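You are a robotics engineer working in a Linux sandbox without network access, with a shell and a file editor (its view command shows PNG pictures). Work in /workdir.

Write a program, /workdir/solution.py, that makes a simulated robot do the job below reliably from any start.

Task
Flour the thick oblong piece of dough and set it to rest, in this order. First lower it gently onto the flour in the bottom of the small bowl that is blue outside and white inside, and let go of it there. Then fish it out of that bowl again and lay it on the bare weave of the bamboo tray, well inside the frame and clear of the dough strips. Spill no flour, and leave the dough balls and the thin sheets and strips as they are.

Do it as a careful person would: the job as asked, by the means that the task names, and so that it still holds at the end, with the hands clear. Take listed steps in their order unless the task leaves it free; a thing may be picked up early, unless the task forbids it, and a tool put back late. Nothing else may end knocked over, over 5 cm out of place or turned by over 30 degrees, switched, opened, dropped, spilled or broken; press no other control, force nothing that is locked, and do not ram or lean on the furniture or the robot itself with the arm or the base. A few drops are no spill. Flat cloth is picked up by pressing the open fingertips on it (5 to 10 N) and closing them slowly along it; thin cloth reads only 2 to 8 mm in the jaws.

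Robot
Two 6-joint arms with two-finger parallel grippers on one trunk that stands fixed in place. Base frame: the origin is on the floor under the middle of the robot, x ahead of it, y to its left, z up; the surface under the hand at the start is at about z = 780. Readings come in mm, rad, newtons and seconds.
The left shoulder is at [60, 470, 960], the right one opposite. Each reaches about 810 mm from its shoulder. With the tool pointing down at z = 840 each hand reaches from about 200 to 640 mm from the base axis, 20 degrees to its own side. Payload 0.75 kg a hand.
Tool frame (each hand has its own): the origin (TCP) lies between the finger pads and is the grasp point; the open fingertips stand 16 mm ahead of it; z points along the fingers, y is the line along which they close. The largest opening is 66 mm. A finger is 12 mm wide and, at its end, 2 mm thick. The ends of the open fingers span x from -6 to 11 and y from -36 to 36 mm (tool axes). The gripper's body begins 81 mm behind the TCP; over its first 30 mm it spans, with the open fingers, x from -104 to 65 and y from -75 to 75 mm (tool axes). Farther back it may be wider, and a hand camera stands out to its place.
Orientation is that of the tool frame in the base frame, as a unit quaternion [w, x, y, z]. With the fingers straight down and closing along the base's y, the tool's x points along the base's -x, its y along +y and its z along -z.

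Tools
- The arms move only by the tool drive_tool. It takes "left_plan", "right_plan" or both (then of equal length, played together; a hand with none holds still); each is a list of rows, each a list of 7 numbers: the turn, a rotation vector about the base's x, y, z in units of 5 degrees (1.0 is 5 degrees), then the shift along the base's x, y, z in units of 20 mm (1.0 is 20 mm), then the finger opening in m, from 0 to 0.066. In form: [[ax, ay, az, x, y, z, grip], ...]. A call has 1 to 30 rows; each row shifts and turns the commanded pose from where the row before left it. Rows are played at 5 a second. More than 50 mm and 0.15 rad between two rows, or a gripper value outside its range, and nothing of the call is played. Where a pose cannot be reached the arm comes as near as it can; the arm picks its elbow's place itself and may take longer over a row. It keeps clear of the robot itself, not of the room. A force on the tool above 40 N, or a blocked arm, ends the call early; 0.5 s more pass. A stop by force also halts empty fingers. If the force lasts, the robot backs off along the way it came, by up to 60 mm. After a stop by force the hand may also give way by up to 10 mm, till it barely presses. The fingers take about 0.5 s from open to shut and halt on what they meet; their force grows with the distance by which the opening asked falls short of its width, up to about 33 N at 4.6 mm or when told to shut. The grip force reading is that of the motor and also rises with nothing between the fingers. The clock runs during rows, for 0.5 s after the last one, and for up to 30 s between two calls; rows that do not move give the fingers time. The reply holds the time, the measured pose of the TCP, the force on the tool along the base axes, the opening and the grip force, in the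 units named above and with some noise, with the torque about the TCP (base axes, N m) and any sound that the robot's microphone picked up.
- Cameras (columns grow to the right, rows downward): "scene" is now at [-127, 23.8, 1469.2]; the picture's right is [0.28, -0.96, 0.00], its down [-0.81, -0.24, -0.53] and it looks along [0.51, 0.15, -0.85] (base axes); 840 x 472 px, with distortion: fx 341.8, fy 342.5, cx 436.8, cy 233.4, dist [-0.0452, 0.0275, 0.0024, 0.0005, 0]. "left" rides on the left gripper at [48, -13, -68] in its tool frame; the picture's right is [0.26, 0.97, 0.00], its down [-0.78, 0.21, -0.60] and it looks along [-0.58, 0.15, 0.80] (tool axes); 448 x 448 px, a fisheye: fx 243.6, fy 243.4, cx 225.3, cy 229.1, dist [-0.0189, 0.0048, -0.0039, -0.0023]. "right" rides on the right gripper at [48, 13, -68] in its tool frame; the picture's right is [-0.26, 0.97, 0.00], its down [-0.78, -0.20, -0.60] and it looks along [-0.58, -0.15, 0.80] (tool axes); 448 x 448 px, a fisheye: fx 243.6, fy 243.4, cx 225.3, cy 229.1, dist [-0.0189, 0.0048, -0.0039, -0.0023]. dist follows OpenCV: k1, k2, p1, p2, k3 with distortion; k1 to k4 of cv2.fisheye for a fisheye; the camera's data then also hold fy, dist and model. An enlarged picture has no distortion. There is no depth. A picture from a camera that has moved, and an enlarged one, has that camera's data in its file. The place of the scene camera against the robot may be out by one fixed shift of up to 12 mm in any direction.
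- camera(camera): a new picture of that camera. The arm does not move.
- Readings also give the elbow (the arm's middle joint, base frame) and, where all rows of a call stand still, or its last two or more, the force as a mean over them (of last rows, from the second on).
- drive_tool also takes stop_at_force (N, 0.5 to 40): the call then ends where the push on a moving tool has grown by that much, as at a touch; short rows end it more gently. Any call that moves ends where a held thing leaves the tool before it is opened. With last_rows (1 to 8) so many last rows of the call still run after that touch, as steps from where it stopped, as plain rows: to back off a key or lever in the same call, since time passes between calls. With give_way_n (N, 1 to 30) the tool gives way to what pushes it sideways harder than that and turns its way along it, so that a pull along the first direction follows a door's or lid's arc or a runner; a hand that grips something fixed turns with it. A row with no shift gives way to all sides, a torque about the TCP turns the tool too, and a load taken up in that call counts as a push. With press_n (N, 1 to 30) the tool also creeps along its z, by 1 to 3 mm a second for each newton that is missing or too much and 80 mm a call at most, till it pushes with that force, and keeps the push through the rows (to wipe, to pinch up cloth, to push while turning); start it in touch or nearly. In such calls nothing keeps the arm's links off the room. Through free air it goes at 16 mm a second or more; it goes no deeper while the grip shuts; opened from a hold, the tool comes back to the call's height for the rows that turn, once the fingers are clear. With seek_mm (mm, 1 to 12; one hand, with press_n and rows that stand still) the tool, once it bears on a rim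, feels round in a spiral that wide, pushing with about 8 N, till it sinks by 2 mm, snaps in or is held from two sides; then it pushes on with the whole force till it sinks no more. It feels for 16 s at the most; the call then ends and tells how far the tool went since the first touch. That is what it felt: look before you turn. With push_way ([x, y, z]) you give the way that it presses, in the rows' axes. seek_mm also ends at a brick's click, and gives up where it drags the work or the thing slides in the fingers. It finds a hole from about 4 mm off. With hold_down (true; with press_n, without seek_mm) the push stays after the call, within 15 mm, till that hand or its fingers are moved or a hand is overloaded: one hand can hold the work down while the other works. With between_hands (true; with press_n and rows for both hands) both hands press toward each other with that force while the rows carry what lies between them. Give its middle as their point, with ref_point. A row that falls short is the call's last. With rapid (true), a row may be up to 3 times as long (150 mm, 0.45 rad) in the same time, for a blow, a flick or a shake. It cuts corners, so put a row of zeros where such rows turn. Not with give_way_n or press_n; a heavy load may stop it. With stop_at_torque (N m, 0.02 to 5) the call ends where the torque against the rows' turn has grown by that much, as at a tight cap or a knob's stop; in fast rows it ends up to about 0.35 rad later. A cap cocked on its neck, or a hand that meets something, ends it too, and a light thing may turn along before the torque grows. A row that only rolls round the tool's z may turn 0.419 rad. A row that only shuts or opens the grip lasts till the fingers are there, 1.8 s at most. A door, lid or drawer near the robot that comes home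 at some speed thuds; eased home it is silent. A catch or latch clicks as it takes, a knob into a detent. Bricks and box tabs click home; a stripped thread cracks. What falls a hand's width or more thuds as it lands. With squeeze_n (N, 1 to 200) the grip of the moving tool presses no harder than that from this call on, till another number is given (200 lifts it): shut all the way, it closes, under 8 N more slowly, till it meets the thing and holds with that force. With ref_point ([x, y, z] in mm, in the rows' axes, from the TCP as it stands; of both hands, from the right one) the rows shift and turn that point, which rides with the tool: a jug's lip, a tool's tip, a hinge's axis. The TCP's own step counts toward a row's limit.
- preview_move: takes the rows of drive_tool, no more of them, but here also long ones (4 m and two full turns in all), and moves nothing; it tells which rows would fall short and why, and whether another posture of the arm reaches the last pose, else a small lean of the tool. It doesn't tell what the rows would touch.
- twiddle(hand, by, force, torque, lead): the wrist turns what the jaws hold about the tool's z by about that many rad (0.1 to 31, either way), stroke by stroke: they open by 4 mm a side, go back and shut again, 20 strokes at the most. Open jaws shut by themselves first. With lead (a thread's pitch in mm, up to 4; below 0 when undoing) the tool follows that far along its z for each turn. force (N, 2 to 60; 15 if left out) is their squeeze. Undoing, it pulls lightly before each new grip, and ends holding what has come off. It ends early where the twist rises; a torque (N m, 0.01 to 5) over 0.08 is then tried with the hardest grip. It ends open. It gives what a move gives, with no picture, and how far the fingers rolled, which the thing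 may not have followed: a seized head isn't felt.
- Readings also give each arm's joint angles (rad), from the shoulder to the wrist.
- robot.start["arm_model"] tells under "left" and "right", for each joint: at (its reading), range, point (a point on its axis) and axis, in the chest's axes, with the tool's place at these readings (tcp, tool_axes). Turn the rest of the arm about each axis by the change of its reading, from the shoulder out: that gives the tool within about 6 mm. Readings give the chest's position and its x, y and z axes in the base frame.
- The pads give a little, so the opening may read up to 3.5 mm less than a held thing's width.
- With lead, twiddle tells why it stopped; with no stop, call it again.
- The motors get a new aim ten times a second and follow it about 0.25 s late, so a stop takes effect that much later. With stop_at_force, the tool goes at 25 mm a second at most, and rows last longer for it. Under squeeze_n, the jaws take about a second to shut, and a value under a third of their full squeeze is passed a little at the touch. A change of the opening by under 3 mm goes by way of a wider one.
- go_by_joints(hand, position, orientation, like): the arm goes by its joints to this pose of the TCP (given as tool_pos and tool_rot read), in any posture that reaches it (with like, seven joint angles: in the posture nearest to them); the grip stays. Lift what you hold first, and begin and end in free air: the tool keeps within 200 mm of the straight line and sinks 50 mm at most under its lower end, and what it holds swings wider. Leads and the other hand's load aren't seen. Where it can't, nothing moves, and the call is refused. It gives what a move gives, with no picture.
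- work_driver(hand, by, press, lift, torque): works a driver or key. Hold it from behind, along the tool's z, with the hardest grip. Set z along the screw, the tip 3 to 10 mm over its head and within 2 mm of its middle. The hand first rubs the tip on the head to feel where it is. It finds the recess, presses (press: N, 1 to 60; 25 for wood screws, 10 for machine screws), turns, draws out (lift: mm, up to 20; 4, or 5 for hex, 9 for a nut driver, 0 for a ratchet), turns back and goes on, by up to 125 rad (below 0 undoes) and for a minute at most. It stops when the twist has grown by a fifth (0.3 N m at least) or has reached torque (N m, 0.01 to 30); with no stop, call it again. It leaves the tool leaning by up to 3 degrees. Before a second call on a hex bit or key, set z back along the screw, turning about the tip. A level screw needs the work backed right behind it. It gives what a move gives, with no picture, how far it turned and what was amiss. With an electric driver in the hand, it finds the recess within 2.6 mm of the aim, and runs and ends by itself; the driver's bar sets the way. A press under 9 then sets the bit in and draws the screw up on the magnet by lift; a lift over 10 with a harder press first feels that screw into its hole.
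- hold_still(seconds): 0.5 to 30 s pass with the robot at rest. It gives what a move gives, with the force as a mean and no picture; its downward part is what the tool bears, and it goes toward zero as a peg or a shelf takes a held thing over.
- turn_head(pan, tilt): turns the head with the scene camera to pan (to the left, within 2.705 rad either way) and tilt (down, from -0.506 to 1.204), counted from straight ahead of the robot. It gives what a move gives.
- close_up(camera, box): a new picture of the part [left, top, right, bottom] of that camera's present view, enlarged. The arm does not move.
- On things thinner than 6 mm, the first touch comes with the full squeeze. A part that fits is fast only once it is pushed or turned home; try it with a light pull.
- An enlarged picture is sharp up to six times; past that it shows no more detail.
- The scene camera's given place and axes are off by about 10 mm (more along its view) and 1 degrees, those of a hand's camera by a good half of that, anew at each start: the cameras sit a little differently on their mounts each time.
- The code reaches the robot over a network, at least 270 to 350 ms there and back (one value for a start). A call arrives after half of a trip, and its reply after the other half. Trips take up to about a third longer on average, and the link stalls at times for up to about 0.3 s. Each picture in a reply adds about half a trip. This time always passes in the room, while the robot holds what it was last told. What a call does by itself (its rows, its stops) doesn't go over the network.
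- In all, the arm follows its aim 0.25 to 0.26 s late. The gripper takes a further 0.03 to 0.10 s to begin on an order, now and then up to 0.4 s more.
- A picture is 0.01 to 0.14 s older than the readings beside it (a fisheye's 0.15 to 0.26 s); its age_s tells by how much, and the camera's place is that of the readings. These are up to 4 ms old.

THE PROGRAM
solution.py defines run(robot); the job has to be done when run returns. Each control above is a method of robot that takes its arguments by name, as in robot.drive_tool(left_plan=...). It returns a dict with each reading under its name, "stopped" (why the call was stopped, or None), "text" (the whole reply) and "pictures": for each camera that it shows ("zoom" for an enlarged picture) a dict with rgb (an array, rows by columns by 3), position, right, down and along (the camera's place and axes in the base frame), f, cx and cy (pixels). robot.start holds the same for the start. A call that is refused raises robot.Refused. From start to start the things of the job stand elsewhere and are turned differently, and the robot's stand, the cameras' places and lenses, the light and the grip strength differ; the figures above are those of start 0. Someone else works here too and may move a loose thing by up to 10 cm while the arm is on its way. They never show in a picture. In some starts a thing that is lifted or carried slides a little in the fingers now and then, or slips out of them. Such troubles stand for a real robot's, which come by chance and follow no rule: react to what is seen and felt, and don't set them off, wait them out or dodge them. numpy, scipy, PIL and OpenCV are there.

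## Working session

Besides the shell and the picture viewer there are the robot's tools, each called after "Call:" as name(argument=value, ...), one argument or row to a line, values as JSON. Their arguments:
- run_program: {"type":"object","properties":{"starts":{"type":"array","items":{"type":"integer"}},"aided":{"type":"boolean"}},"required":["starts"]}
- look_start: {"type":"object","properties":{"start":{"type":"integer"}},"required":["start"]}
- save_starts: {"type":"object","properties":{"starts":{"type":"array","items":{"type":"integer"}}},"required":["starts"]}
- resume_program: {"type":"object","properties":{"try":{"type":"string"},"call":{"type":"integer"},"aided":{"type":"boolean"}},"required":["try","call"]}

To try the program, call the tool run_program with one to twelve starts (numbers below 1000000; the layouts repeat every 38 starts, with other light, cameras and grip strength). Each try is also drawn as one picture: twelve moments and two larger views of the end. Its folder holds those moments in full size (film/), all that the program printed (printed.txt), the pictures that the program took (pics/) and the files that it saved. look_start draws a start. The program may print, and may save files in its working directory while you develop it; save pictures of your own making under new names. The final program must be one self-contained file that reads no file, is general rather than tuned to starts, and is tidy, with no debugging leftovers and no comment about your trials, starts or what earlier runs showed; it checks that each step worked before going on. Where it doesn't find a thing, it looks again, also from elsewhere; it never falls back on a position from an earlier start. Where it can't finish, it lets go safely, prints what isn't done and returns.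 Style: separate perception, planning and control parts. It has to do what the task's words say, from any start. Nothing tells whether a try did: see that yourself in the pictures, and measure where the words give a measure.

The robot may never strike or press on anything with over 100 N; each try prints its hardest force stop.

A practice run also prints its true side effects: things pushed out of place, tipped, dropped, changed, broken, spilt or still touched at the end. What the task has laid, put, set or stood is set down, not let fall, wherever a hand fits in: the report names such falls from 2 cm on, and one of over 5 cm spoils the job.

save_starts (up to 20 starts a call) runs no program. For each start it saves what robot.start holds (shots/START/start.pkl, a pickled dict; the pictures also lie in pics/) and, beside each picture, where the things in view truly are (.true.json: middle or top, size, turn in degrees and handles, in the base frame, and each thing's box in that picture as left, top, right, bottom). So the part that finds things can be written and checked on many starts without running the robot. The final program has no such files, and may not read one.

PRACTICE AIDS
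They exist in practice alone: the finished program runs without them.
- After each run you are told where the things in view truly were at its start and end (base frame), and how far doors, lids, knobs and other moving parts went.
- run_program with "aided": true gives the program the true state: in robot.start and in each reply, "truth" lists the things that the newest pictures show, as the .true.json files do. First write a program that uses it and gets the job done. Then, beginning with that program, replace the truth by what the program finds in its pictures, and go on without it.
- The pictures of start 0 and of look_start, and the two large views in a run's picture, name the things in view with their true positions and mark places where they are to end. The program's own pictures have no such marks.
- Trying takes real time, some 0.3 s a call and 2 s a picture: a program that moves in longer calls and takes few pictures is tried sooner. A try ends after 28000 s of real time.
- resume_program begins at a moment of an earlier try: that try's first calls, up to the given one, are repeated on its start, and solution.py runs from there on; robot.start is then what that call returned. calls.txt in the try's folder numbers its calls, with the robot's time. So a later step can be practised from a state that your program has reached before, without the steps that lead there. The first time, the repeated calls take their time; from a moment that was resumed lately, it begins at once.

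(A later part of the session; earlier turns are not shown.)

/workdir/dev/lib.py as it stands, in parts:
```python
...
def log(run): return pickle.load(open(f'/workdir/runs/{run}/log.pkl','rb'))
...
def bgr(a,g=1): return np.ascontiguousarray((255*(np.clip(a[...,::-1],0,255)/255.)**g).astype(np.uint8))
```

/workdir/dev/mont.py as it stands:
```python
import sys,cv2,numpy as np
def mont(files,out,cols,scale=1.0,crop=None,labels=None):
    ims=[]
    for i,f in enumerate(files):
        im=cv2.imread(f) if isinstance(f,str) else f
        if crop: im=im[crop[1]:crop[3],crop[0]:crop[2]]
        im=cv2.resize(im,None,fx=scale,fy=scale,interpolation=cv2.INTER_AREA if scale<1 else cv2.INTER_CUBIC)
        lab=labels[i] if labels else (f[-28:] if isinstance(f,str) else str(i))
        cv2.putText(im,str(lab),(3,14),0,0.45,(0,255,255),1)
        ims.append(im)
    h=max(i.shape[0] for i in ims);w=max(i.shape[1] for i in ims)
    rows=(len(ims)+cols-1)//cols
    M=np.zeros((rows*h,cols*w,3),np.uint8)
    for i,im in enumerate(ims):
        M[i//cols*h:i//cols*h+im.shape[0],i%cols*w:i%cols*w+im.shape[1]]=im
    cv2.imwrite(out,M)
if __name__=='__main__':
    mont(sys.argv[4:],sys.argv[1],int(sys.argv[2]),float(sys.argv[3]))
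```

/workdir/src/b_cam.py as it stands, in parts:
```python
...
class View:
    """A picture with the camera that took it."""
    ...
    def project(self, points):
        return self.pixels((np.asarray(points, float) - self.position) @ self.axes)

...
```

```bash
cd /workdir && cat src/c_bowl.py src/d_dough.py src/e_scene.py
```

```text
# ======================================================================
# Perception: the bowl
# ======================================================================

Rim = namedtuple("Rim", "middle points")


def bowl_candidates(view, centre, half):
    """Middles of pale discs as large as the bowl's rim, the clearest first."""
    top = TopView(view, centre, np.asarray(half) + 100.0, RIM_Z, 3.0)
    pale = cv2.GaussianBlur(log_colour(top.rgb.min(-1)), (0, 0), 0.8)
    score, count = np.zeros(pale.shape), np.zeros(pale.shape)
    for angle in np.arange(32) * np.pi / 16:
        shifts = [-np.round(direction(angle)[::-1] * (RIM_RADIUS + d) / top.step).astype(int) for d in (-11, 11)]
        inner, outer = (np.roll(pale, shift, (0, 1)) for shift in shifts)
        seen = np.roll(top.seen, shifts[0], (0, 1)) & np.roll(top.seen, shifts[1], (0, 1))
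        score += seen * np.clip(inner - outer, -0.6, 0.6) / 0.6
        count += seen
    score /= np.maximum(count, 14)
    peaks = np.argwhere((score == ndimage.maximum_filter(score, 21)) & (score > 0.55))
    middles = []
    for row, column in sorted(peaks, key=lambda p: -score[tuple(p)]):
        near = np.linalg.norm(top.xy - top.xy[row, column], axis=-1) < 30
        middle = top.xy[near & (score > score[row, column] - 0.05)].mean(0)
        if all(np.linalg.norm(middle - other) > 30 for other in middles):
            middles.append(middle)
    return middles


def trace_rim(view, middle):
    """The rim's middle and points on it, or None where no such circle shows."""
    spokes = direction(np.arange(120) * np.pi / 60).T
    radius = RIM_RADIUS
    for span in (16.0, 6.0):
        radii = radius + np.arange(-span, span, 0.25)
        rgb, seen = view.sample(at_height(middle + spokes[:, None] * radii[:, None], RIM_Z))
        fall = -ndimage.gaussian_filter1d(rgb[..., 0], 3.0, axis=1, order=1)
        fall *= ndimage.minimum_filter1d(seen, 13, axis=1)
        strength = fall.max(1)
        good = strength > max(1.0, 0.2 * np.percentile(strength, 90))
        if good.sum() < 30:
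            return None
        points = (middle + spokes * radii[fall.argmax(1), None])[good]
        fit = least_squares(lambda v: np.linalg.norm(points - v[:2], axis=1) - v[2], np.r_[middle, radius],
                            loss="cauchy", f_scale=span / 8)
        middle, radius = fit.x[:2], fit.x[2]
    points = points[np.abs(fit.fun) < 2.0]
    if len(points) < 36 or abs(radius - RIM_RADIUS) > 10:
        return None
    return Rim(middle, at_height(points, RIM_Z))


def is_blue_outside(view, middle):
    angles = bearing(view.position[:2] - middle) + np.linspace(-0.7, 0.7, 20)
    spots = middle + direction(angles).T[:, None] * (RIM_RADIUS + np.arange(0.0, 14.0))[:, None]
    colour = log_colour(view.sample(at_height(spots, RIM_Z))[0])
    return np.median((colour[..., 2] - colour[..., 0]).max(1)) > 0.15


def find_rims(view, centre, half):
    return filter(None, (trace_rim(view, middle) for middle in bowl_candidates(view, centre, half)))


def find_bowl(view, centre, half):
    """The middle of the blue and white bowl in a view from the side, or None."""
    return next((rim.middle for rim in find_rims(view, centre, half)
                 if len(rim.points) > 80 and is_blue_outside(view, rim.middle)), None)


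def fit_hand_error(camera, shoulder, sightings, middle):
    """The hand's error that makes one level circle of all sightings of the rim, and the misfit.

    A sighting is a picture with the lines of sight to the rim, in the camera's axes.
    """
    poses = [camera.read_pose(picture) for picture, _ in sightings]

    def misses(values):
        error, parts = HandError(shoulder, values), []
        for pose, (_, lines) in zip(poses, sightings):
            position, axes = camera.pose(*error.to_true(*pose))
            lines = lines @ axes.T
            points = position + lines * (RIM_Z - position[2]) / lines[:, 2:]
            parts.append(np.linalg.norm(points[:, :2] - values[4:], axis=1) - RIM_RADIUS)
        return np.concatenate(parts)

    fit = least_squares(misses, np.r_[np.zeros(4), middle], loss="soft_l1", f_scale=0.4)
    return HandError(shoulder, fit.x), np.sqrt(np.mean(fit.fun ** 2))


# ======================================================================
# Perception: the dough, the tray and the table
# ======================================================================

def warmth(rgb):
    """Redness against blue and green, weighed so that shade hardly changes it."""
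    return log_colour(rgb) @ np.array([1.7, -0.7, -1.0], np.float32)


def sharp_outlines(top, feature, areas, contrast):
    """Level lines of a feature that enclose a fitting area, each with its sharpness from 0 to 1."""
    steepness = np.hypot(*np.gradient(feature))
    steepness = steepness / (steepness + contrast)
    in_sight = cv2.erode(top.seen.astype(np.uint8), disc(3), borderValue=0) > 0
    if not in_sight.any():
        return
    for level in np.linspace(*np.percentile(feature[in_sight], [1, 99.9]), 24)[1:-1]:
        mask = cv2.morphologyEx(((feature > level) & top.seen).astype(np.uint8), cv2.MORPH_OPEN, disc(2))
        for contour in cv2.findContours(mask, cv2.RETR_LIST, cv2.CHAIN_APPROX_NONE)[0]:
            if areas[0] < cv2.contourArea(contour) * top.step ** 2 < areas[1]:
                columns, rows = contour[:, 0].T
                sharpness = np.where(in_sight[rows, columns], steepness[rows, columns], 0.3)
                yield contour, float(np.sort(sharpness)[:len(rows) * 2 // 3].mean())


def filled(top, contour):
    return cv2.drawContours(np.zeros(top.seen.shape, np.uint8), [contour], -1, 1, cv2.FILLED) > 0


def box_sides(top, contour):
    return np.sort(cv2.minAreaRect(contour)[1]) * top.step


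def middle_of(outline):
    moments = cv2.moments((outline - outline[0]).astype(np.float32))
    return outline[0] + np.array([moments["m10"], moments["m01"]]) / moments["m00"]


def dough_candidates(top):
    rgb = cv2.GaussianBlur(top.rgb, (0, 0), 1.2)
    colour = log_colour(rgb)
    yellow = np.minimum(rgb[..., 0], rgb[..., 1]) - rgb[..., 2]
    for feature, contrast in ((np.sqrt(rgb[..., 1]), 0.5), (warmth(rgb), 0.04), (yellow, 8.0)):
        for contour, sharpness in sharp_outlines(top, feature, (2000, 5600), contrast):
            width, length = box_sides(top, contour)
            area = cv2.contourArea(contour) * top.step ** 2
            if width < 40 or length > 98 or area < 0.5 * width * length:
                continue
            red, green, blue = np.median(colour[filled(top, contour)], axis=0)
            if green - blue > 0.1 and red - blue > 0.05 and green - red > -0.15 and green > np.log(60):
                yield sharpness * min(1.0, area / 3000), top.place(contour[:, 0])


def find_dough(top, least):
    """The outline of the thick piece of dough, or None if nothing like it scores that much."""
    score, outline = max(dough_candidates(top), key=lambda found: found[0], default=(0.0, None))
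    return outline if score > least else None


def find_weave(top):
    """The outline of the tray's bare weave, which leaves out the frame and the strips, or None."""
    rgb = cv2.GaussianBlur(top.rgb, (0, 0), 2.0)
    found = []
    for contour, sharpness in sharp_outlines(top, warmth(rgb), (70000, 160000), 0.04):
        width, length = box_sides(top, contour)
        pale = np.median(rgb[filled(top, contour), 0]) > np.median(rgb[top.seen, 0])
        if pale and 280 < width < 380 and 300 < length < 460:
            found.append((sharpness, top.place(contour[:, 0])))
    return max(found, key=lambda item: item[0], default=(0.0, None))[1]


def bare_table(top):
    """Where the dark wood of the table shows."""
    green = cv2.GaussianBlur(top.rgb[..., 1], (0, 0), 2.0)
    front = top.seen & (np.abs(top.xy - TABLE_FRONT) < (80, 300)).all(-1)
    return top.seen & (green < 1.6 * np.median(green[front]) + 8)


def lies_as_before(before, now, outline):
    """Whether the weave shows the same pattern in two views, where the arm does not hide it."""
    tops = [TopView(view, middle_of(outline), 220.0, WEAVE_Z, 2.0) for view in (before, now)]
    a, b = (ndimage.gaussian_laplace(log_colour(top.rgb[..., 0]), 1.5) for top in tops)
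    ab, aa, bb = (ndimage.gaussian_filter(product, 8.0) for product in (a * b, a * a, b * b))
    inside = ndimage.binary_erosion(tops[0].mask(outline), iterations=10)
    return np.mean((ab > 0.6 * np.sqrt(aa * bb))[inside]) > 0.2


def depth_inside(outline, points):
    """How far each point lies inside an outline; negative outside."""
    polygon = cv2.approxPolyDP(outline.astype(np.float32), 1.5, True)
    return np.array([cv2.pointPolygonTest(polygon, (float(x), float(y)), True) for x, y in points])


class Scene:
    """What one picture of the head camera shows of the table."""

    CENTRE = np.array([600.0, 130.0])
    HALF = np.array([480.0, 650.0])

    def __init__(self, view):
        self.view = view
        self.top = TopView(view, self.CENTRE, self.HALF, TABLE_Z + DOUGH_THICKNESS, 2.0)
        self.bowl = find_bowl(view, TABLE_FRONT, (300.0, 500.0))
        self.weave = find_weave(self.top)

    def dough(self, shoulders):
        """The outline of the dough, looked for wherever a hand could get to."""
        if self.bowl is not None:
            top = TopView(self.view, self.bowl, RIM_RADIUS, FLOUR_Z + DOUGH_THICKNESS, 1.0)
            outline = find_dough(top, 0.35)
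            if outline is not None and np.linalg.norm(middle_of(outline) - self.bowl) < 40:
                return outline
        top = copy(self.top)
        top.seen = top.seen & np.any([np.linalg.norm(top.xy - s[:2], axis=-1) < 790 for s in shoulders], 0)
        return find_dough(top, 0.5)

    def free_room(self, dough):
        """A map of the distance to things other than the table, the tray and the dough itself."""
        free = bare_table(self.top) | (np.linalg.norm(self.top.xy - dough, axis=-1) < DOUGH_RADIUS + 10)
        return ndimage.distance_transform_edt(free) * self.top.step
```

```bash
cd /workdir && cat src/f_plan.py src/g_arm.py
```

```text
# ======================================================================
# Planning
# ======================================================================

Grasp = namedtuple("Grasp", "place yaw width")
Site = namedtuple("Site", "place z in_bowl")

OPEN_LEAN = np.radians(30.0)     # the most that the fingers lean on open ground
BOWL_LEAN = np.radians(20.0)     # and in the bowl, where more would bring the hand onto the rim


def posture(arm, tips, yaw):
    """Axes and least lean of a hand whose level jaws close across the yaw."""
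    middle = bearing(tips - arm.shoulder) + np.pi
    heading = middle + wrap(yaw - middle, np.pi)
    for lean in np.radians(np.arange(0.0, 45.0, 0.5)):
        axes = tool_axes(heading, -lean)
        if arm.reaches(tips, axes):
            break
    return axes, lean


def outward_yaw(arm, place):
    return bearing(place - arm.shoulder[:2])


def lean_at(arm, site, yaw=None):
    return posture(arm, at_height(site.place, site.z), outward_yaw(arm, site.place) if yaw is None else yaw)[1]


def can_work_at(arm, site, yaw=None):
    return lean_at(arm, site, yaw) <= (BOWL_LEAN if site.in_bowl else OPEN_LEAN)


def yaw_for(arms, site):
    """The way to lay the dough so that each of the arms that can work there does so with little lean."""
    arms = [arm for arm in arms if can_work_at(arm, site)] or arms[:1]

    def cost(yaw):
        turns = [wrap(yaw - outward_yaw(arm, site.place), np.pi) for arm in arms]
        return max(lean_at(arm, site, yaw) for arm in arms) + 0.02 * np.sum(np.square(turns))

    return min(np.radians(np.arange(0.0, 180.0, 5.0)), key=cost)


def span_across(outline, place, yaw, band):
    """The dough's two edges along the closing line, within a band about that line."""
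    along, across = ((outline - place) @ np.array([direction(yaw), direction(yaw + np.pi / 2)]).T).T
    across = across[np.abs(along) < band]
    return (across.min(), across.max()) if len(across) else (-FULL_GAP, FULL_GAP)


def centred_grasp(outline, place, yaw, band):
    low, high = span_across(outline, place, yaw, band)
    return Grasp(place + direction(yaw + np.pi / 2) * (low + high) / 2, yaw, high - low)


def plan_grasp(outline):
    """Across the dough where it is narrowest near its middle."""
    middle = middle_of(outline)
    grasps = [centred_grasp(outline, middle + shift * direction(yaw), yaw, 8.0)
              for yaw in np.radians(np.arange(0.0, 180.0, 2.0)) for shift in np.arange(-12.0, 12.1, 2.0)]
    return min(grasps, key=lambda grasp: grasp.width + 0.03 * np.sum((grasp.place - middle) ** 2))


def grid(centre, half, step):
    xs, ys = (np.arange(-h, h + 1, step) for h in np.broadcast_to(half, 2))
    return np.stack(np.meshgrid(xs, ys), -1).reshape(-1, 2) + centre


def overreach(arm, places):
    return np.maximum(0.0, np.linalg.norm(places - arm.shoulder[:2], axis=-1) - arm.kinematics.reach + 10)


def tray_site(arm, weave):
    """A place on the bare weave, far from the frame and the strips and in easy reach."""
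    places = grid(middle_of(weave), 220.0, 8.0)
    room = depth_inside(weave, places)
    score = np.minimum(room, 90 + 0.4 * (room - 90)) - 0.004 * overreach(arm, places) ** 2
    return Site(places[np.argmax(score)], WEAVE_Z, False)


def relay_site(arms, scene, dough):
    """Bare table where one hand can leave the dough for the other."""
    places = grid(TABLE_FRONT + (50.0, 0.0), (70.0, 200.0), 8.0)
    room = lookup(scene.free_room(dough), scene.top.pixel(places)[None])[0]
    room = np.minimum(room, np.linalg.norm(places - scene.bowl, axis=1) - RIM_RADIUS - 15)
    score = np.minimum(room, 75 + 0.1 * (room - 75)) - sum(0.002 * overreach(arm, places) ** 2 for arm in arms)
    return Site(places[np.argmax(score)], TABLE_Z, False)


def detour(scene, start, goal):
    """A point to pass on the way, so that the load stays over the table and the tray."""
    top = scene.top
    free = bare_table(top) | (np.linalg.norm(top.xy - start, axis=-1) < DOUGH_RADIUS + 10)
    free |= ndimage.distance_transform_edt(~top.mask(scene.weave)) * top.step < 50
    sight = at_height(scene.bowl, RIM_Z) - scene.view.position
    behind_bowl = scene.bowl + sight[:2] * (TABLE_Z - RIM_Z) / sight[2]
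    free |= np.linalg.norm(top.xy - behind_bowl, axis=-1) < RIM_RADIUS + 22
    room = ndimage.distance_transform_edt(free) * top.step
    points = grid((start + goal) / 2, np.abs(goal - start) / 2, 15.0)
    cost = 0.0
    for end in (start, goal):
        leg = np.linspace(end, points, 20)
        crowding = np.maximum(0.0, 1 - lookup(room, top.pixel(leg)) / 90).mean(0)
        cost = cost + np.linalg.norm(points - end, axis=1) * (1 + 4 * crowding)
    return points[np.argmin(cost)]


# ======================================================================
# Control: the arms and the head
# ======================================================================

class Link:
    """The robot with its newest readings."""

    def __init__(self, robot):
        self.robot = robot
        self.readings = robot.start

    def call(self, name, **arguments):
        try:
            reply = getattr(self.robot, name)(**arguments)
        except self.robot.Refused as refusal:
            raise Trouble(f"{name} was refused: {refusal}") from refusal
        if "left_tool_pos" in reply:
            self.readings = reply
        return reply


class Arm:
    """Brings the fingertips to true poses, allowing for the play that friction gives the joints."""

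    PLAY = np.array([0.006, 0.042, 0.018, 0.009, 0.011, 0.006]) / 2
    ROW_SHIFT = 45.0
    ROW_TURN = 0.14
    SLIDING_SQUEEZE = 25.0
    HOLDING_SQUEEZE = 5.0
    EMPTY_GAP = 2.0          # jaws that read less hold nothing

    def __init__(self, link, side):
        self.link, self.side = link, side
        self.kinematics = Kinematics(link.readings, side)
        self.shoulder = self.kinematics.shoulder
        self.camera = HandCamera(link.readings["pictures"][side], *self._read_tcp())
        self.error = HandError(self.shoulder)
        self.calibrated = False
        self.lead = np.zeros(6)          # how far each joint's aim is ahead of it, within its play
        self.asked_gap = FULL_GAP
        self.holding = False

    def _reading(self, name):
        return np.array(self.link.readings[f"{self.side}_{name}"], float)

    def _read_tcp(self):
        return self._reading("tool_pos"), Rotation.from_quat(np.roll(self._reading("tool_rot"), -1)).as_matrix()

    def _joints(self):
        return self.kinematics.inverse(*self._read_tcp(), self._reading("joint angles")[self.kinematics.used])

    @property
    def pose(self):
        tcp, axes = self._read_tcp()
        return self.error.to_true(tcp + axes @ TIPS, axes)

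    @property
    def tips(self):
        return self.pose[0]

    @property
    def gap(self):
        return float(np.clip(self._reading("finger_gap"), 0.0, FULL_GAP))

    def reaches(self, tips, axes):
        return self.kinematics.reaches(*self.error.to_read(tips, axes))

    def shoot(self, loaded=False):
        picture = self.link.call("camera", camera=self.side)["pictures"][self.side]
        return Shot(picture, self.gap, loaded)

    def view(self, shot):
        view = View(shot.picture, self.camera.pose(*self.error.to_true(*self.camera.read_pose(shot.picture))))
        view.clear = self.camera.clear_pixels(shot.gap, shot.loaded)
        return view

    def _path(self, tips, axes, step):
        """TCP poses, as they should read, along a straight line; the wrist rolls within its range."""
        ends = []
        for place, turn in (self.pose, (tips, axes)):
            heading, tilt = split_axes(turn)
            middle = bearing(place - self.shoulder) + np.pi
            ends.append(np.r_[place, tilt, middle + wrap(heading - middle)])
        change = ends[1] - ends[0]
        count = int(max(np.linalg.norm(change[:3]) / step, np.linalg.norm(change[3:]) / 0.1)) + 1
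        for state in np.linspace(*ends, count + 1)[1:]:
            place, turn = self.error.to_read(state[:3], rotation(state[3:6]) @ tool_axes(state[6]))
            turn = self.kinematics.lean_out(place, turn)
            yield place - turn @ TIPS, turn

    def _rows(self, shift, turn=np.zeros(3)):
        count = int(max(np.linalg.norm(shift) / self.ROW_SHIFT, np.linalg.norm(turn) / self.ROW_TURN)) + 1
        row = np.r_[np.degrees(turn) / 5 / count, shift / 20 / count, self.asked_gap / 1000]
        return [row.tolist()] * count

    def _drive(self, rows, **options):
        """Plays the rows. False if they were cut short with nothing amiss."""
        for first in range(0, len(rows), 30):
            stop = self.link.call("drive_tool", **{f"{self.side}_plan": rows[first:first + 30]}, **options)["stopped"]
            if stop:
                self.lead = np.zeros(6)
            if self.holding and self.gap < self.EMPTY_GAP:
                self.holding = False
                raise Trouble(f"the dough slipped out of the {self.side} hand")
            if stop and "left the tool" not in stop:
                raise Trouble(f"the {self.side} arm {stop}")
            if stop:
                return False
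        return True

    def _go(self, tips, axes, step):
        kinematics = self.kinematics
        (tcp, turn), joints = self._read_tcp(), self._joints()
        lead, run, rows = self.lead, np.zeros(6), []
        ahead = kinematics.forward(joints)[2] @ lead
        rest = joints
        for next_tcp, next_turn in self._path(tips, axes, step):
            joints = kinematics.inverse(next_tcp, next_turn, joints)
            change = np.where(np.abs(joints - rest) > 0.0008 + 0.1 * self.PLAY, joints - rest, 0.0)
            rest = rest + change
            run = np.where(change * run < 0, 0.0, run) + change
            lead = np.where(change != 0, np.sign(change) * self.PLAY, lead)
            next_ahead = kinematics.forward(joints)[2] @ lead
            extra = next_ahead - ahead
            rows += self._rows(next_tcp - tcp + extra[:3],
                               rotation_vector(next_turn @ turn.T) + extra[3:] / kinematics.LEVER)
            tcp, turn, ahead = next_tcp, next_turn, next_ahead
        if not self._drive(rows):
            return False
        short = joints - self._joints()
        dragged = np.abs(run) > np.abs(short) + 0.002
        self.lead = np.where(dragged, lead, np.clip(lead + short, -self.PLAY, self.PLAY))
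        return True

    def move(self, tips, axes, step=30.0):
        """Goes straight to a pose, by about `step` a row."""
        if not any(self._go(tips, axes, step) for _ in range(3)) or np.linalg.norm(self.tips - tips) > 30:
            raise Trouble(f"the {self.side} hand did not get to its place")

    def rise(self, z, step=15.0):
        tips, axes = self.pose
        if tips[2] < z - 3:
            self.move(at_height(tips, z), axes, step)

    def _work_jaws(self, gap):
        rows = []
        for self.asked_gap in np.linspace(self.gap, gap, max(1, int(abs(gap - self.gap) / 4.5)) + 1)[1:]:
            rows += self._rows(np.zeros(3))
        return self._drive(rows, squeeze_n=self.SLIDING_SQUEEZE)

    def grip(self):
        """Slides the fingers together slowly, then holds lightly."""
        any(self.gap < 18 or self._work_jaws(14.0) for _ in range(4))
        self.asked_gap = 0.0
        self._drive(self._rows(np.zeros(3)) * 2, squeeze_n=self.HOLDING_SQUEEZE)
        self.holding = True

    def let_go(self, gap):
        self.holding = False
        any(self._work_jaws(gap) for _ in range(3))

    def touch_down(self, z):
        """Sinks to just above the level z, then by small steps till the fingertips rest lightly on something."""
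        self.sink(self.tips[2] - z - 3)
        pressed = max(0.0, self.tips[2] - z - 4)
        while pressed < 2.5:
            aim = self.tips[2] - 2.0
            if aim < z - 20:
                raise Trouble("the fingertips did not meet the surface")
            self.sink(2.0)
            short = self.tips[2] - aim
            pressed = pressed + short if short > 1.0 else 0.0
        self.sink(1.0 - pressed)

    def sink(self, depth):
        """Lowers the aim straight down, which leaves the joints' play as it is."""
        count = int(abs(depth) / 4) + 1
        self._drive(self._rows(-depth / count * UP) * count)

    def park(self):
        """Up and aside, out of the head camera's sight of the table."""
        self.rise(RIM_Z + 60)
        place = self.shoulder + [240.0, 90.0 * np.sign(self.shoulder[1]), 80.0]
        self.move(place, tool_axes(np.pi), 40.0)


class Head:
    """The head camera. Its aim is trued on a thing whose place a hand has measured."""

    POSES = ((0.1, 0.85), (-0.1, 0.95), (0.3, 0.8))

    def __init__(self, link):
        self.link = link
        self.pose = None
        self.box = None
        self.correction = np.eye(3)

    def turn(self, number):
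        pan, tilt = self.POSES[number]
        if self.pose != number:
            self.link.call("turn_head", pan=pan, tilt=tilt)
            view = View(self.link.call("camera", camera="scene")["pictures"]["scene"])
            corners = [(200, 0), (260, -330), (500, -420), (260, 330), (520, 740), (1000, 400)]
            pixels = view.project(at_height(corners, TABLE_Z))
            size = view.rgb.shape[1::-1]
            self.box = [int(v) for v in np.clip([pixels.min(0), pixels.max(0)], 0, size).ravel()]
            self.pose = number

    def shoot(self):
        return self.link.call("close_up", camera="scene", box=self.box)["pictures"]["zoom"]

    def view(self, picture):
        position, axes = camera_pose(picture)
        return View(picture, (position, self.correction @ axes))

    def true_up(self, view, seen, measured):
        a, b = ((point - view.position) / np.linalg.norm(point - view.position) for point in (seen, measured))
        self.correction = rotation(np.cross(a, b)) @ self.correction
```

```bash
cd /workdir && cat src/h_skills.py src/i_job.py; cat dev/lib.py dev/ed.py dev/wrap.py dev/build.sh dev/sh.py dev/t9.py
```

```text
# ======================================================================
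# Control: what a hand does
# ======================================================================

CARRY_Z = RIM_Z + 26.0


def see_rim(view, near):
    rim = next(find_rims(view, near, 110.0), None)
    if rim is None:
        raise Trouble("the hand does not see the bowl")
    return rim


def calibrate(arm, bowl):
    """Finds the true mount of the camera and the true tilt and height of the hand, over the bowl."""
    yaw = outward_yaw(arm, bowl)
    out, aside = direction(yaw), direction(yaw + np.pi / 2)
    shots = []
    for back, side, height, gap in ((50, 30, 85, 44), (40, -25, 45, 22), (45, 0, 26, 66), (15, 0, 22, 36)):
        arm.asked_gap = gap
        arm.move(at_height(bowl - back * out + side * aside, RIM_Z + height), tool_axes(yaw + np.pi))
        shots.append(arm.shoot())
        bowl = see_rim(arm.view(shots[-1]), bowl).middle
    arm.camera.calibrate(shots)
    for _ in range(2):
        views = [arm.view(shot) for shot in shots]
        sightings = [(shot.picture, (see_rim(view, bowl).points - view.position) @ view.axes)
                     for shot, view in zip(shots, views)]
        arm.error, misfit = fit_hand_error(arm.camera, arm.shoulder, sightings, bowl)
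    if misfit > 1.8:
        arm.error = HandError(arm.shoulder)
        raise Trouble("the bowl's rim does not show alike from all sides")
    arm.calibrated = True


def see_dough(arm, site, half):
    """The dough's outline near a site, by the hand's camera."""
    view = arm.view(arm.shoot())
    step = (view.position[2] - site.z) / 220
    outline = find_dough(TopView(view, site.place, half, site.z + (8.0 if site.in_bowl else 5.0), step), 0.25)
    if outline is None:
        raise Trouble(f"the {arm.side} hand does not see the dough")
    return outline


def approach_dough(arm, site, yaw):
    """Comes down over the dough by stages, looking anew at each, till the jaws are about to straddle it."""
    heights = (CARRY_Z - site.z, 50.0, 28.0) if site.in_bowl else (CARRY_Z - site.z, 50.0, 30.0)
    stage = 0
    arm.move(at_height(site.place, CARRY_Z + 30), posture(arm, at_height(site.place, site.z), yaw)[0])
    for _ in range(10):
        grasp = plan_grasp(see_dough(arm, site, 170.0 if stage == 0 else 100.0))
        if stage > 0 and np.linalg.norm(grasp.place - site.place) > 15:
            raise Trouble("the dough is no longer where it was")
        site = site._replace(place=grasp.place)
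        axes, lean = posture(arm, at_height(site.place, site.z), grasp.yaw)
        if stage == len(heights):
            return grasp, axes
        if stage == 1:
            arm.asked_gap = min(FULL_GAP, max(38.0, grasp.width + 10) if site.in_bowl else FULL_GAP)
        arm.move(at_height(site.place, site.z + heights[stage]), axes, 10.0)
        stage += 1


def pick(arm, site, yaw):
    """Takes the dough across its middle and lifts it."""
    arm.asked_gap = FULL_GAP
    grasp, axes = approach_dough(arm, site, yaw)
    hover = site.z + 15
    for _ in range(3):
        arm.move(at_height(grasp.place, hover), axes, 5.0)
        room = (arm.asked_gap - grasp.width) / 2
        if room < 4:
            outline = see_dough(arm, site._replace(place=grasp.place), 70.0)
            grasp = centred_grasp(outline, grasp.place, grasp.yaw, 14.0)
        if abs((arm.tips[:2] - grasp.place) @ direction(grasp.yaw + np.pi / 2)) < max(1.6, room / 2):
            break
        arm.move(at_height(grasp.place, hover + 15), axes, 5.0)
    arm.touch_down(site.z)
    arm.shoot()
    arm.grip()
    arm.shoot()
    arm.move(at_height(grasp.place, site.z + 42), axes, 7.0)
    arm.shoot()


def release(arm, gap):
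    arm.let_go(gap)
    arm.link.call("hold_still", seconds=1.0)
    arm.shoot()
    arm.rise(CARRY_Z, 8.0)


def lower_into_bowl(arm, site, yaw):
    """Lowers the held dough onto the flour, lets go and returns the bowl's place."""
    place = site.place
    for z in (CARRY_Z - 4, RIM_Z + 10, RIM_Z - 20):
        for _ in range(4):
            place = see_rim(arm.view(arm.shoot(loaded=True)), place).middle
            axes = posture(arm, at_height(place, site.z), yaw)[0]
            if np.linalg.norm(arm.tips[:2] - place) < 12:
                break
            arm.rise(CARRY_Z)
            arm.move(at_height(place, CARRY_Z), axes, 15.0)
        arm.move(at_height(place, z), axes, 8.0)
    arm.move(at_height(place, FLOUR_Z + 16), axes, 5.0)
    arm.shoot()
    arm.move(at_height(place, FLOUR_Z + 2), axes, 3.0)
    arm.shoot()
    release(arm, 42.0)
    see_dough(arm, site._replace(place=place), 70.0)
    return place


def lay_down(arm, site, yaw):
    axes = posture(arm, at_height(site.place, site.z), yaw)[0]
    arm.move(at_height(site.place, site.z + 22), axes, 10.0)
    arm.touch_down(site.z + 3)
    arm.move(arm.tips + 1.5 * UP, axes)
    release(arm, FULL_GAP)
    return middle_of(see_dough(arm, site, 90.0))


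# ======================================================================
# The job
# ======================================================================

class Job:
    ROUNDS = 12

    def __init__(self, robot):
        self.link = Link(robot)
        self.arms = [Arm(self.link, side) for side in ("left", "right")]
        self.head = Head(self.link)
        self.floured = False
        self.laid = None         # where a hand has just left the dough
        self.holder = None

    def survey(self):
        """The scene and the dough's outline, with both arms out of the way."""
        for number in range(len(Head.POSES)):
            self.head.turn(number)
            picture = self.head.shoot()
            for _ in range(2):
                scene = Scene(self.head.view(picture))
                dough = scene.dough([arm.shoulder for arm in self.arms])
                if dough is None or scene.bowl is None or scene.weave is None:
                    break
                laid, self.laid = self.laid, None
                if laid is None:
                    return scene, dough
                seen, z = (scene.bowl, RIM_Z) if laid.in_bowl else (middle_of(dough), WEAVE_Z)
                if np.linalg.norm(seen - laid.place) < 70:
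                    self.head.true_up(scene.view, at_height(seen, z), at_height(laid.place, z))
        raise Trouble("the dough, the bowl and the tray are not all in sight")

    def site_of(self, scene, dough):
        place = middle_of(dough)
        if np.linalg.norm(place - scene.bowl) < 50:
            return Site(scene.bowl, FLOUR_Z, True)
        return Site(place, WEAVE_Z if depth_inside(scene.weave, [place])[0] > 0 else TABLE_Z, False)

    def advance(self):
        """Looks at the table and moves the dough one stage on. True once it lies where it should."""
        scene, dough = self.survey()
        if self.floured and depth_inside(scene.weave, dough).min() > 25:
            return True
        source, yaw = self.site_of(scene, dough), plan_grasp(dough).yaw
        goal = tray_site(self.arms[0], scene.weave) if self.floured else Site(scene.bowl, FLOUR_Z, True)
        able = [arm for arm in self.arms if can_work_at(arm, source, yaw)]
        if not able:
            raise Trouble("the dough lies out of reach")
        arm = min(able, key=lambda arm: (not can_work_at(arm, goal), lean_at(arm, source, yaw)))
        if not arm.calibrated:
            calibrate(arm, scene.bowl)
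            arm.rise(CARRY_Z + 20)
        if not can_work_at(arm, goal):
            goal = relay_site(self.arms, scene, source.place)
        self.holder = arm
        pick(arm, source, yaw)
        yaw = yaw_for([arm] + [other for other in self.arms if other is not arm], goal)
        arm.rise(CARRY_Z, 12.0)
        via = detour(scene, source.place, goal.place)
        arm.move(at_height(via, CARRY_Z), tool_axes(outward_yaw(arm, via) + np.pi), 25.0)
        arm.move(at_height(goal.place, CARRY_Z), posture(arm, at_height(goal.place, goal.z), yaw)[0], 25.0)
        if goal.in_bowl:
            place = lower_into_bowl(arm, goal, yaw)
            self.floured = True
        else:
            print("as before", lies_as_before(scene.view, self.head.view(self.head.shoot()), scene.weave))
            place = lay_down(arm, goal, yaw)
        self.laid, self.holder = goal._replace(place=place), None
        arm.park()
        return False

    def run(self):
        for arm in self.arms:
            arm.park()
        for _ in range(self.ROUNDS):
            try:
                if self.advance():
                    print("Done: the floured dough lies on the tray.")
                    return
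            except Trouble as trouble:
                print("Trouble:", trouble)
                return


def run(robot):
    Job(robot).run()
import glob,pickle,json,sys,time
for f in sorted(glob.glob('/workdir/src/*.py')): exec(open(f).read())
from mont import mont
np.set_printoptions(precision=2,suppress=True,linewidth=200)
def start(s): return pickle.load(open(f'/workdir/shots/{s}/start.pkl','rb'))
def truth(s):
    T={}
    for c in ['scene','left','right']:
        for t in json.load(open(f'/workdir/shots/{s%38}/pics/000_{c}.true.json'))['things']: T.setdefault(t['name'],t)
    return T
def log(run): return pickle.load(open(f'/workdir/runs/{run}/log.pkl','rb'))
def pics(L,cam): return [(i,r['pictures'][cam]) for i,(n,k,r) in enumerate(L) if cam in r.get('pictures',{})]
def pose(r,h):
    q=r[h+'_tool_rot']; return np.array(r[h+'_tool_pos'],float),Rotation.from_quat(list(q[1:])+[q[0]]).as_matrix()
def last(L,i):
    while 'left_tool_pos' not in L[i][2]: i-=1
    return L[i][2]
def bgr(a,g=1): return np.ascontiguousarray((255*(np.clip(a[...,::-1],0,255)/255.)**g).astype(np.uint8))
import re
def sub(f,a,b):
    p=f'/workdir/src/{f}.py' if '/' not in f else '/workdir/'+f; s=open(p).read(); assert s.count(a)==1,(f,a,s.count(a)); open(p,'w').write(s.replace(a,b))
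def put(f,name,text):
    """replace a def/class by name (any indent)"""
    p=f'/workdir/src/{f}.py'; L=open(p).read().split('\n')
    ix=[i for i,l in enumerate(L) if re.match(rf'\s*(def|class) {name}\b',l)]; assert len(ix)==1,(name,ix)
    i=ix[0]; ind=len(L[i])-len(L[i].lstrip()); j=i+1
    while j<len(L) and (not L[j].strip() or len(L[j])-len(L[j].lstrip())>ind): j+=1
    if text:
        while not L[j-1].strip(): j-=1
    L[i:j]=text.strip('\n').split('\n') if text else []
    open(p,'w').write('\n'.join(L).rstrip('\n')+'\n')

# ---------------- dev wrapper ----------------
import pickle, traceback, time as _time
np.set_printoptions(precision=1,suppress=True,linewidth=200)
_log=[]; _seen={}
_call=Link.call
def _c(self,name,**k):
    r=_call(self,name,**k); _log.append((name,k,r))
    if r.get('stopped'): print('   STOP',r['stopped'][:90])
    if 'ound' in r.get('text','') or 'thud' in r.get('text',''): print('   SOUND',[l for l in r['text'].split('\n') if 'ound' in l or 'thud' in l])
    if r.get('pictures'): print(f'[{len(_log)-1}] pic',list(r['pictures']))
    for t in r.get('truth') or []:
        if t['name'] in('flattened dough piece','cereal bowl','bamboo tray') and (t['name'] not in _seen or np.linalg.norm(np.array(t['centre'])-_seen[t['name']])>1.5):
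            _seen[t['name']]=np.array(t['centre']); print('      TRUE',t['name'],t['centre'],t.get('top_z',''))
    return r
Link.call=_c
_move=Arm.move
def _m(self,tips,axes,step=30.):
    q0=self._joints(); l0=self.lead.copy(); goal=list(self._path(tips,axes,step))[-1]
    try: _move(self,tips,axes,step)
    finally:
        q1=self._joints(); _log[-1][2]['dbg']=dict(side=self.side,q0=q0,l0=l0,q1=q1,l1=self.lead.copy(),qg=self.kinematics.inverse(*goal,q1))
        p,R=self.pose; h,t=split_axes(R)
        print(f'[{len(_log)-1}] t{self.link.readings["t"]:.0f}',self.side[0],p,'err',p-tips,'rot',np.degrees(rotation_vector(R@axes.T)),f'hd {np.degrees(h):.0f} lean {np.degrees(np.linalg.norm(t)):.0f}','F',self._reading('force').round(),'gap',self._reading('finger_gap'),self._reading('finger_force'))
Arm.move=_m
def _wrapf(name,fmt):
    f=globals()[name]
    def g(*a,**k):
        r=f(*a,**k); print('   ',name,fmt(r,a)); return r
    globals()[name]=g
_wrapf('plan_grasp',lambda r,a:f'{r.place} yaw {np.degrees(r.yaw):.0f} w {r.width:.1f} mid {middle_of(a[0])} area {cv2.contourArea(a[0].astype(np.float32)):.0f}')
_wrapf('fit_hand_error',lambda r,a:f'{np.degrees(r[0].tilt)} {r[0].lift[2]:.1f} misfit {r[1]:.2f} mount {a[0].error}')
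_wrapf('see_rim',lambda r,a:f'{r.middle} n {len(r.points)} r {np.linalg.norm(r.points[:,:2]-r.middle,axis=1).mean():.1f}')
def _wrapm(name):
    f=getattr(Arm,name)
    def g(self,*a,**k):
        f(self,*a,**k); print(f'[{len(_log)-1}] t{self.link.readings["t"]:.0f}',name,np.array(a),self.tips,'F',self._reading('force').round(),'gap',self._reading('finger_gap'),self._reading('finger_force'))
    setattr(Arm,name,g)
_wrapm('sink');_wrapm('grip');_wrapm('let_go')
for _n in('tray_site','relay_site','detour'): _wrapf(_n,lambda r,a:r)
_wrapf('yaw_for',lambda r,a:round(np.degrees(r)))
_fd=find_dough; _tops=[]
def find_dough(top,*a):
    r=_fd(top,*a); t=copy(top); t.rgb=np.clip(t.rgb+.5,0,255).astype(np.uint8); d=dict(t.__dict__); d.pop('xy'); _tops.append((len(_log)-1,d,a,r)); return r
_view=Arm.view
def _v(self,shot):
    shot.picture['dbg']=dict(mount=self.camera.error,err=np.r_[np.degrees(self.error.tilt),self.error.lift[2]],gap=shot.gap,loaded=shot.loaded); return _view(self,shot)
Arm.view=_v
_run=run
def run(robot):
    _log.append(('start',{},robot.start))
    try: _run(robot)
    except Exception: print(traceback.format_exc())
    finally:
        pickle.dump(_log,open('log.pkl','wb')); pickle.dump(_tops,open('tops.pkl','wb')); print('\n'*3000)
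#!/bin/bash
cd /workdir
if [ "$1" = final ]; then cat src/*.py > solution.py; else cat src/*.py dev/wrap.py > solution.py; fi
python -c "import ast;ast.parse(open('/workdir/solution.py').read())" && wc -l solution.py
# usage: sh.py cols scale run:i,j,k ...
from lib import *
ims=[];lab=[]
for a in sys.argv[3:]:
    r,ix=a.split(':'); r=r.replace('s','_start'); L=log(r)
    for i in map(int,ix.split(',')):
        for c,p in L[i][2]['pictures'].items(): ims.append(bgr(p['rgb'],0.8)); lab.append(f'{r} {i} {c}')
mont(ims,'/tmp/m.png',int(sys.argv[1]),float(sys.argv[2]),labels=lab)
from lib import *
ims=[];lab=[]
for r,ix in (('016_start2',(50,53,58,71,85,88,106,108,111)),('016_start8',(53,55)),('016_start14',(-1,))):
    L=log(r)
    for i in ix:
        for c,p in L[i][2]['pictures'].items():
            im=bgr(p['rgb'],1)
            if c=='zoom':
                b=[t for t in L[i][2]['truth'] if t['name'].startswith('flatt')][0]['box']; u,v=(b[0]+b[2])//2,(b[1]+b[3])//2
                im=cv2.resize(im[v-64:v+64,u-64:u+64],(448,448),interpolation=cv2.INTER_CUBIC)
            ims.append(im); lab.append(f'{r} {i}')
mont(ims,'/tmp/m.png',4,0.8,labels=lab)
L=log('016_start2')
for i in (36,47,49,52,55,89,104): print([ (t['centre'],t['top_z'],t['corners']) for t in L[i][2]['truth'] if t['name'].startswith('flatt')])
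print([t for t in L[55][2]['truth'] if 'bowl' in t['name'] or 'goal' in t['name']])
```

```bash
cd /workdir/dev && cat > t9.py <<'E'
from lib import *
ims=[];lab=[]
for r,ix in (('016_start2',(50,53,58,71,85,88,106,108,111)),('016_start8',(53,55)),('016_start14',(-1,))):
    L=log(r)
    for i in ix:
        for c,p in L[i][2]['pictures'].items():
            im=bgr(p['rgb'],1)
            if c=='zoom':
                b=[t for t in L[i][2]['truth'] if t['name'].startswith('flatt')][0]['centre']; u,v=View(p).project(np.array(b)).astype(int)
                im=cv2.resize(im[max(0,v-64):v+64,max(0,u-64):u+64],(448,448),interpolation=cv2.INTER_CUBIC)
            ims.append(im); lab.append(f'{r} {i}')
mont(ims,'/tmp/m.png',4,0.8,labels=lab)
print('ok')
L=log('016_start2')
for i in (36,47,49,52,55,89,104): print(i,[ {k:v for k,v in t.items() if k!='name'} for t in L[i][2].get('truth',[]) if t['name'].startswith('flatt')])
print([t for t in L[55][2]['truth'] if 'bowl' in t['name'] or 'goal' in t['name']])
E
python t9.py
```

```text
ok
36 [{'centre': [423.0, -266.0, 825.0], 'corners': [[446.0, -233.0, 820.0], [407.0, -228.0, 820.0], [399.0, -300.0, 815.0], [445.0, -302.0, 819.0]], 'top_z': 845.0}]
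47 [{'centre': [326.0, -7.0, 811.0], 'corners': [[343.0, -46.0, 804.0], [340.0, 35.0, 807.0], [304.0, 27.0, 805.0], [303.0, -43.0, 803.0]], 'top_z': 835.0}]
49 [{'centre': [326.0, -8.0, 800.0], 'corners': [[344.0, -46.0, 805.0], [345.0, 29.0, 795.0], [306.0, 30.0, 796.0], [303.0, -46.0, 805.0]], 'top_z': 821.0}]
52 [{'centre': [326.0, -8.0, 802.0], 'corners': [[350.0, -41.0, 800.0], [346.0, 30.0, 796.0], [307.0, 31.0, 796.0], [304.0, -46.0, 805.0]], 'top_z': 823.0}]
55 [{'centre': [326.0, -8.0, 802.0], 'corners': [[350.0, -41.0, 800.0], [346.0, 30.0, 796.0], [307.0, 31.0, 796.0], [303.0, -46.0, 805.0]], 'top_z': 823.0}]
89 [{'centre': [318.0, -12.0, 839.0], 'corners': [[339.0, -51.0, 840.0], [328.0, 33.0, 835.0], [296.0, 26.0, 830.0], [301.0, -55.0, 838.0]], 'top_z': 864.0}]
104 [{'centre': [651.0, 408.0, 801.0], 'corners': [[692.0, 425.0, 798.0], [607.0, 426.0, 798.0], [612.0, 389.0, 799.0], [691.0, 383.0, 799.0]], 'top_z': 826.0}]
[{'name': 'cereal bowl', 'centre': [328.0, -4.0, 814.0], 'size': [150.0, 148.0, 68.0], 'yaw': -60.0, 'tilt': 0, 'foot_top_z': [780.0, 848.0]}, {'name': 'floury dough bowl', 'centre': [608.0, 8.0, 827.0], 'size': [252.0, 248.0, 94.0], 'yaw': -90.0, 'tilt': 0, 'foot_top_z': [780.0, 875.0]}]
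```

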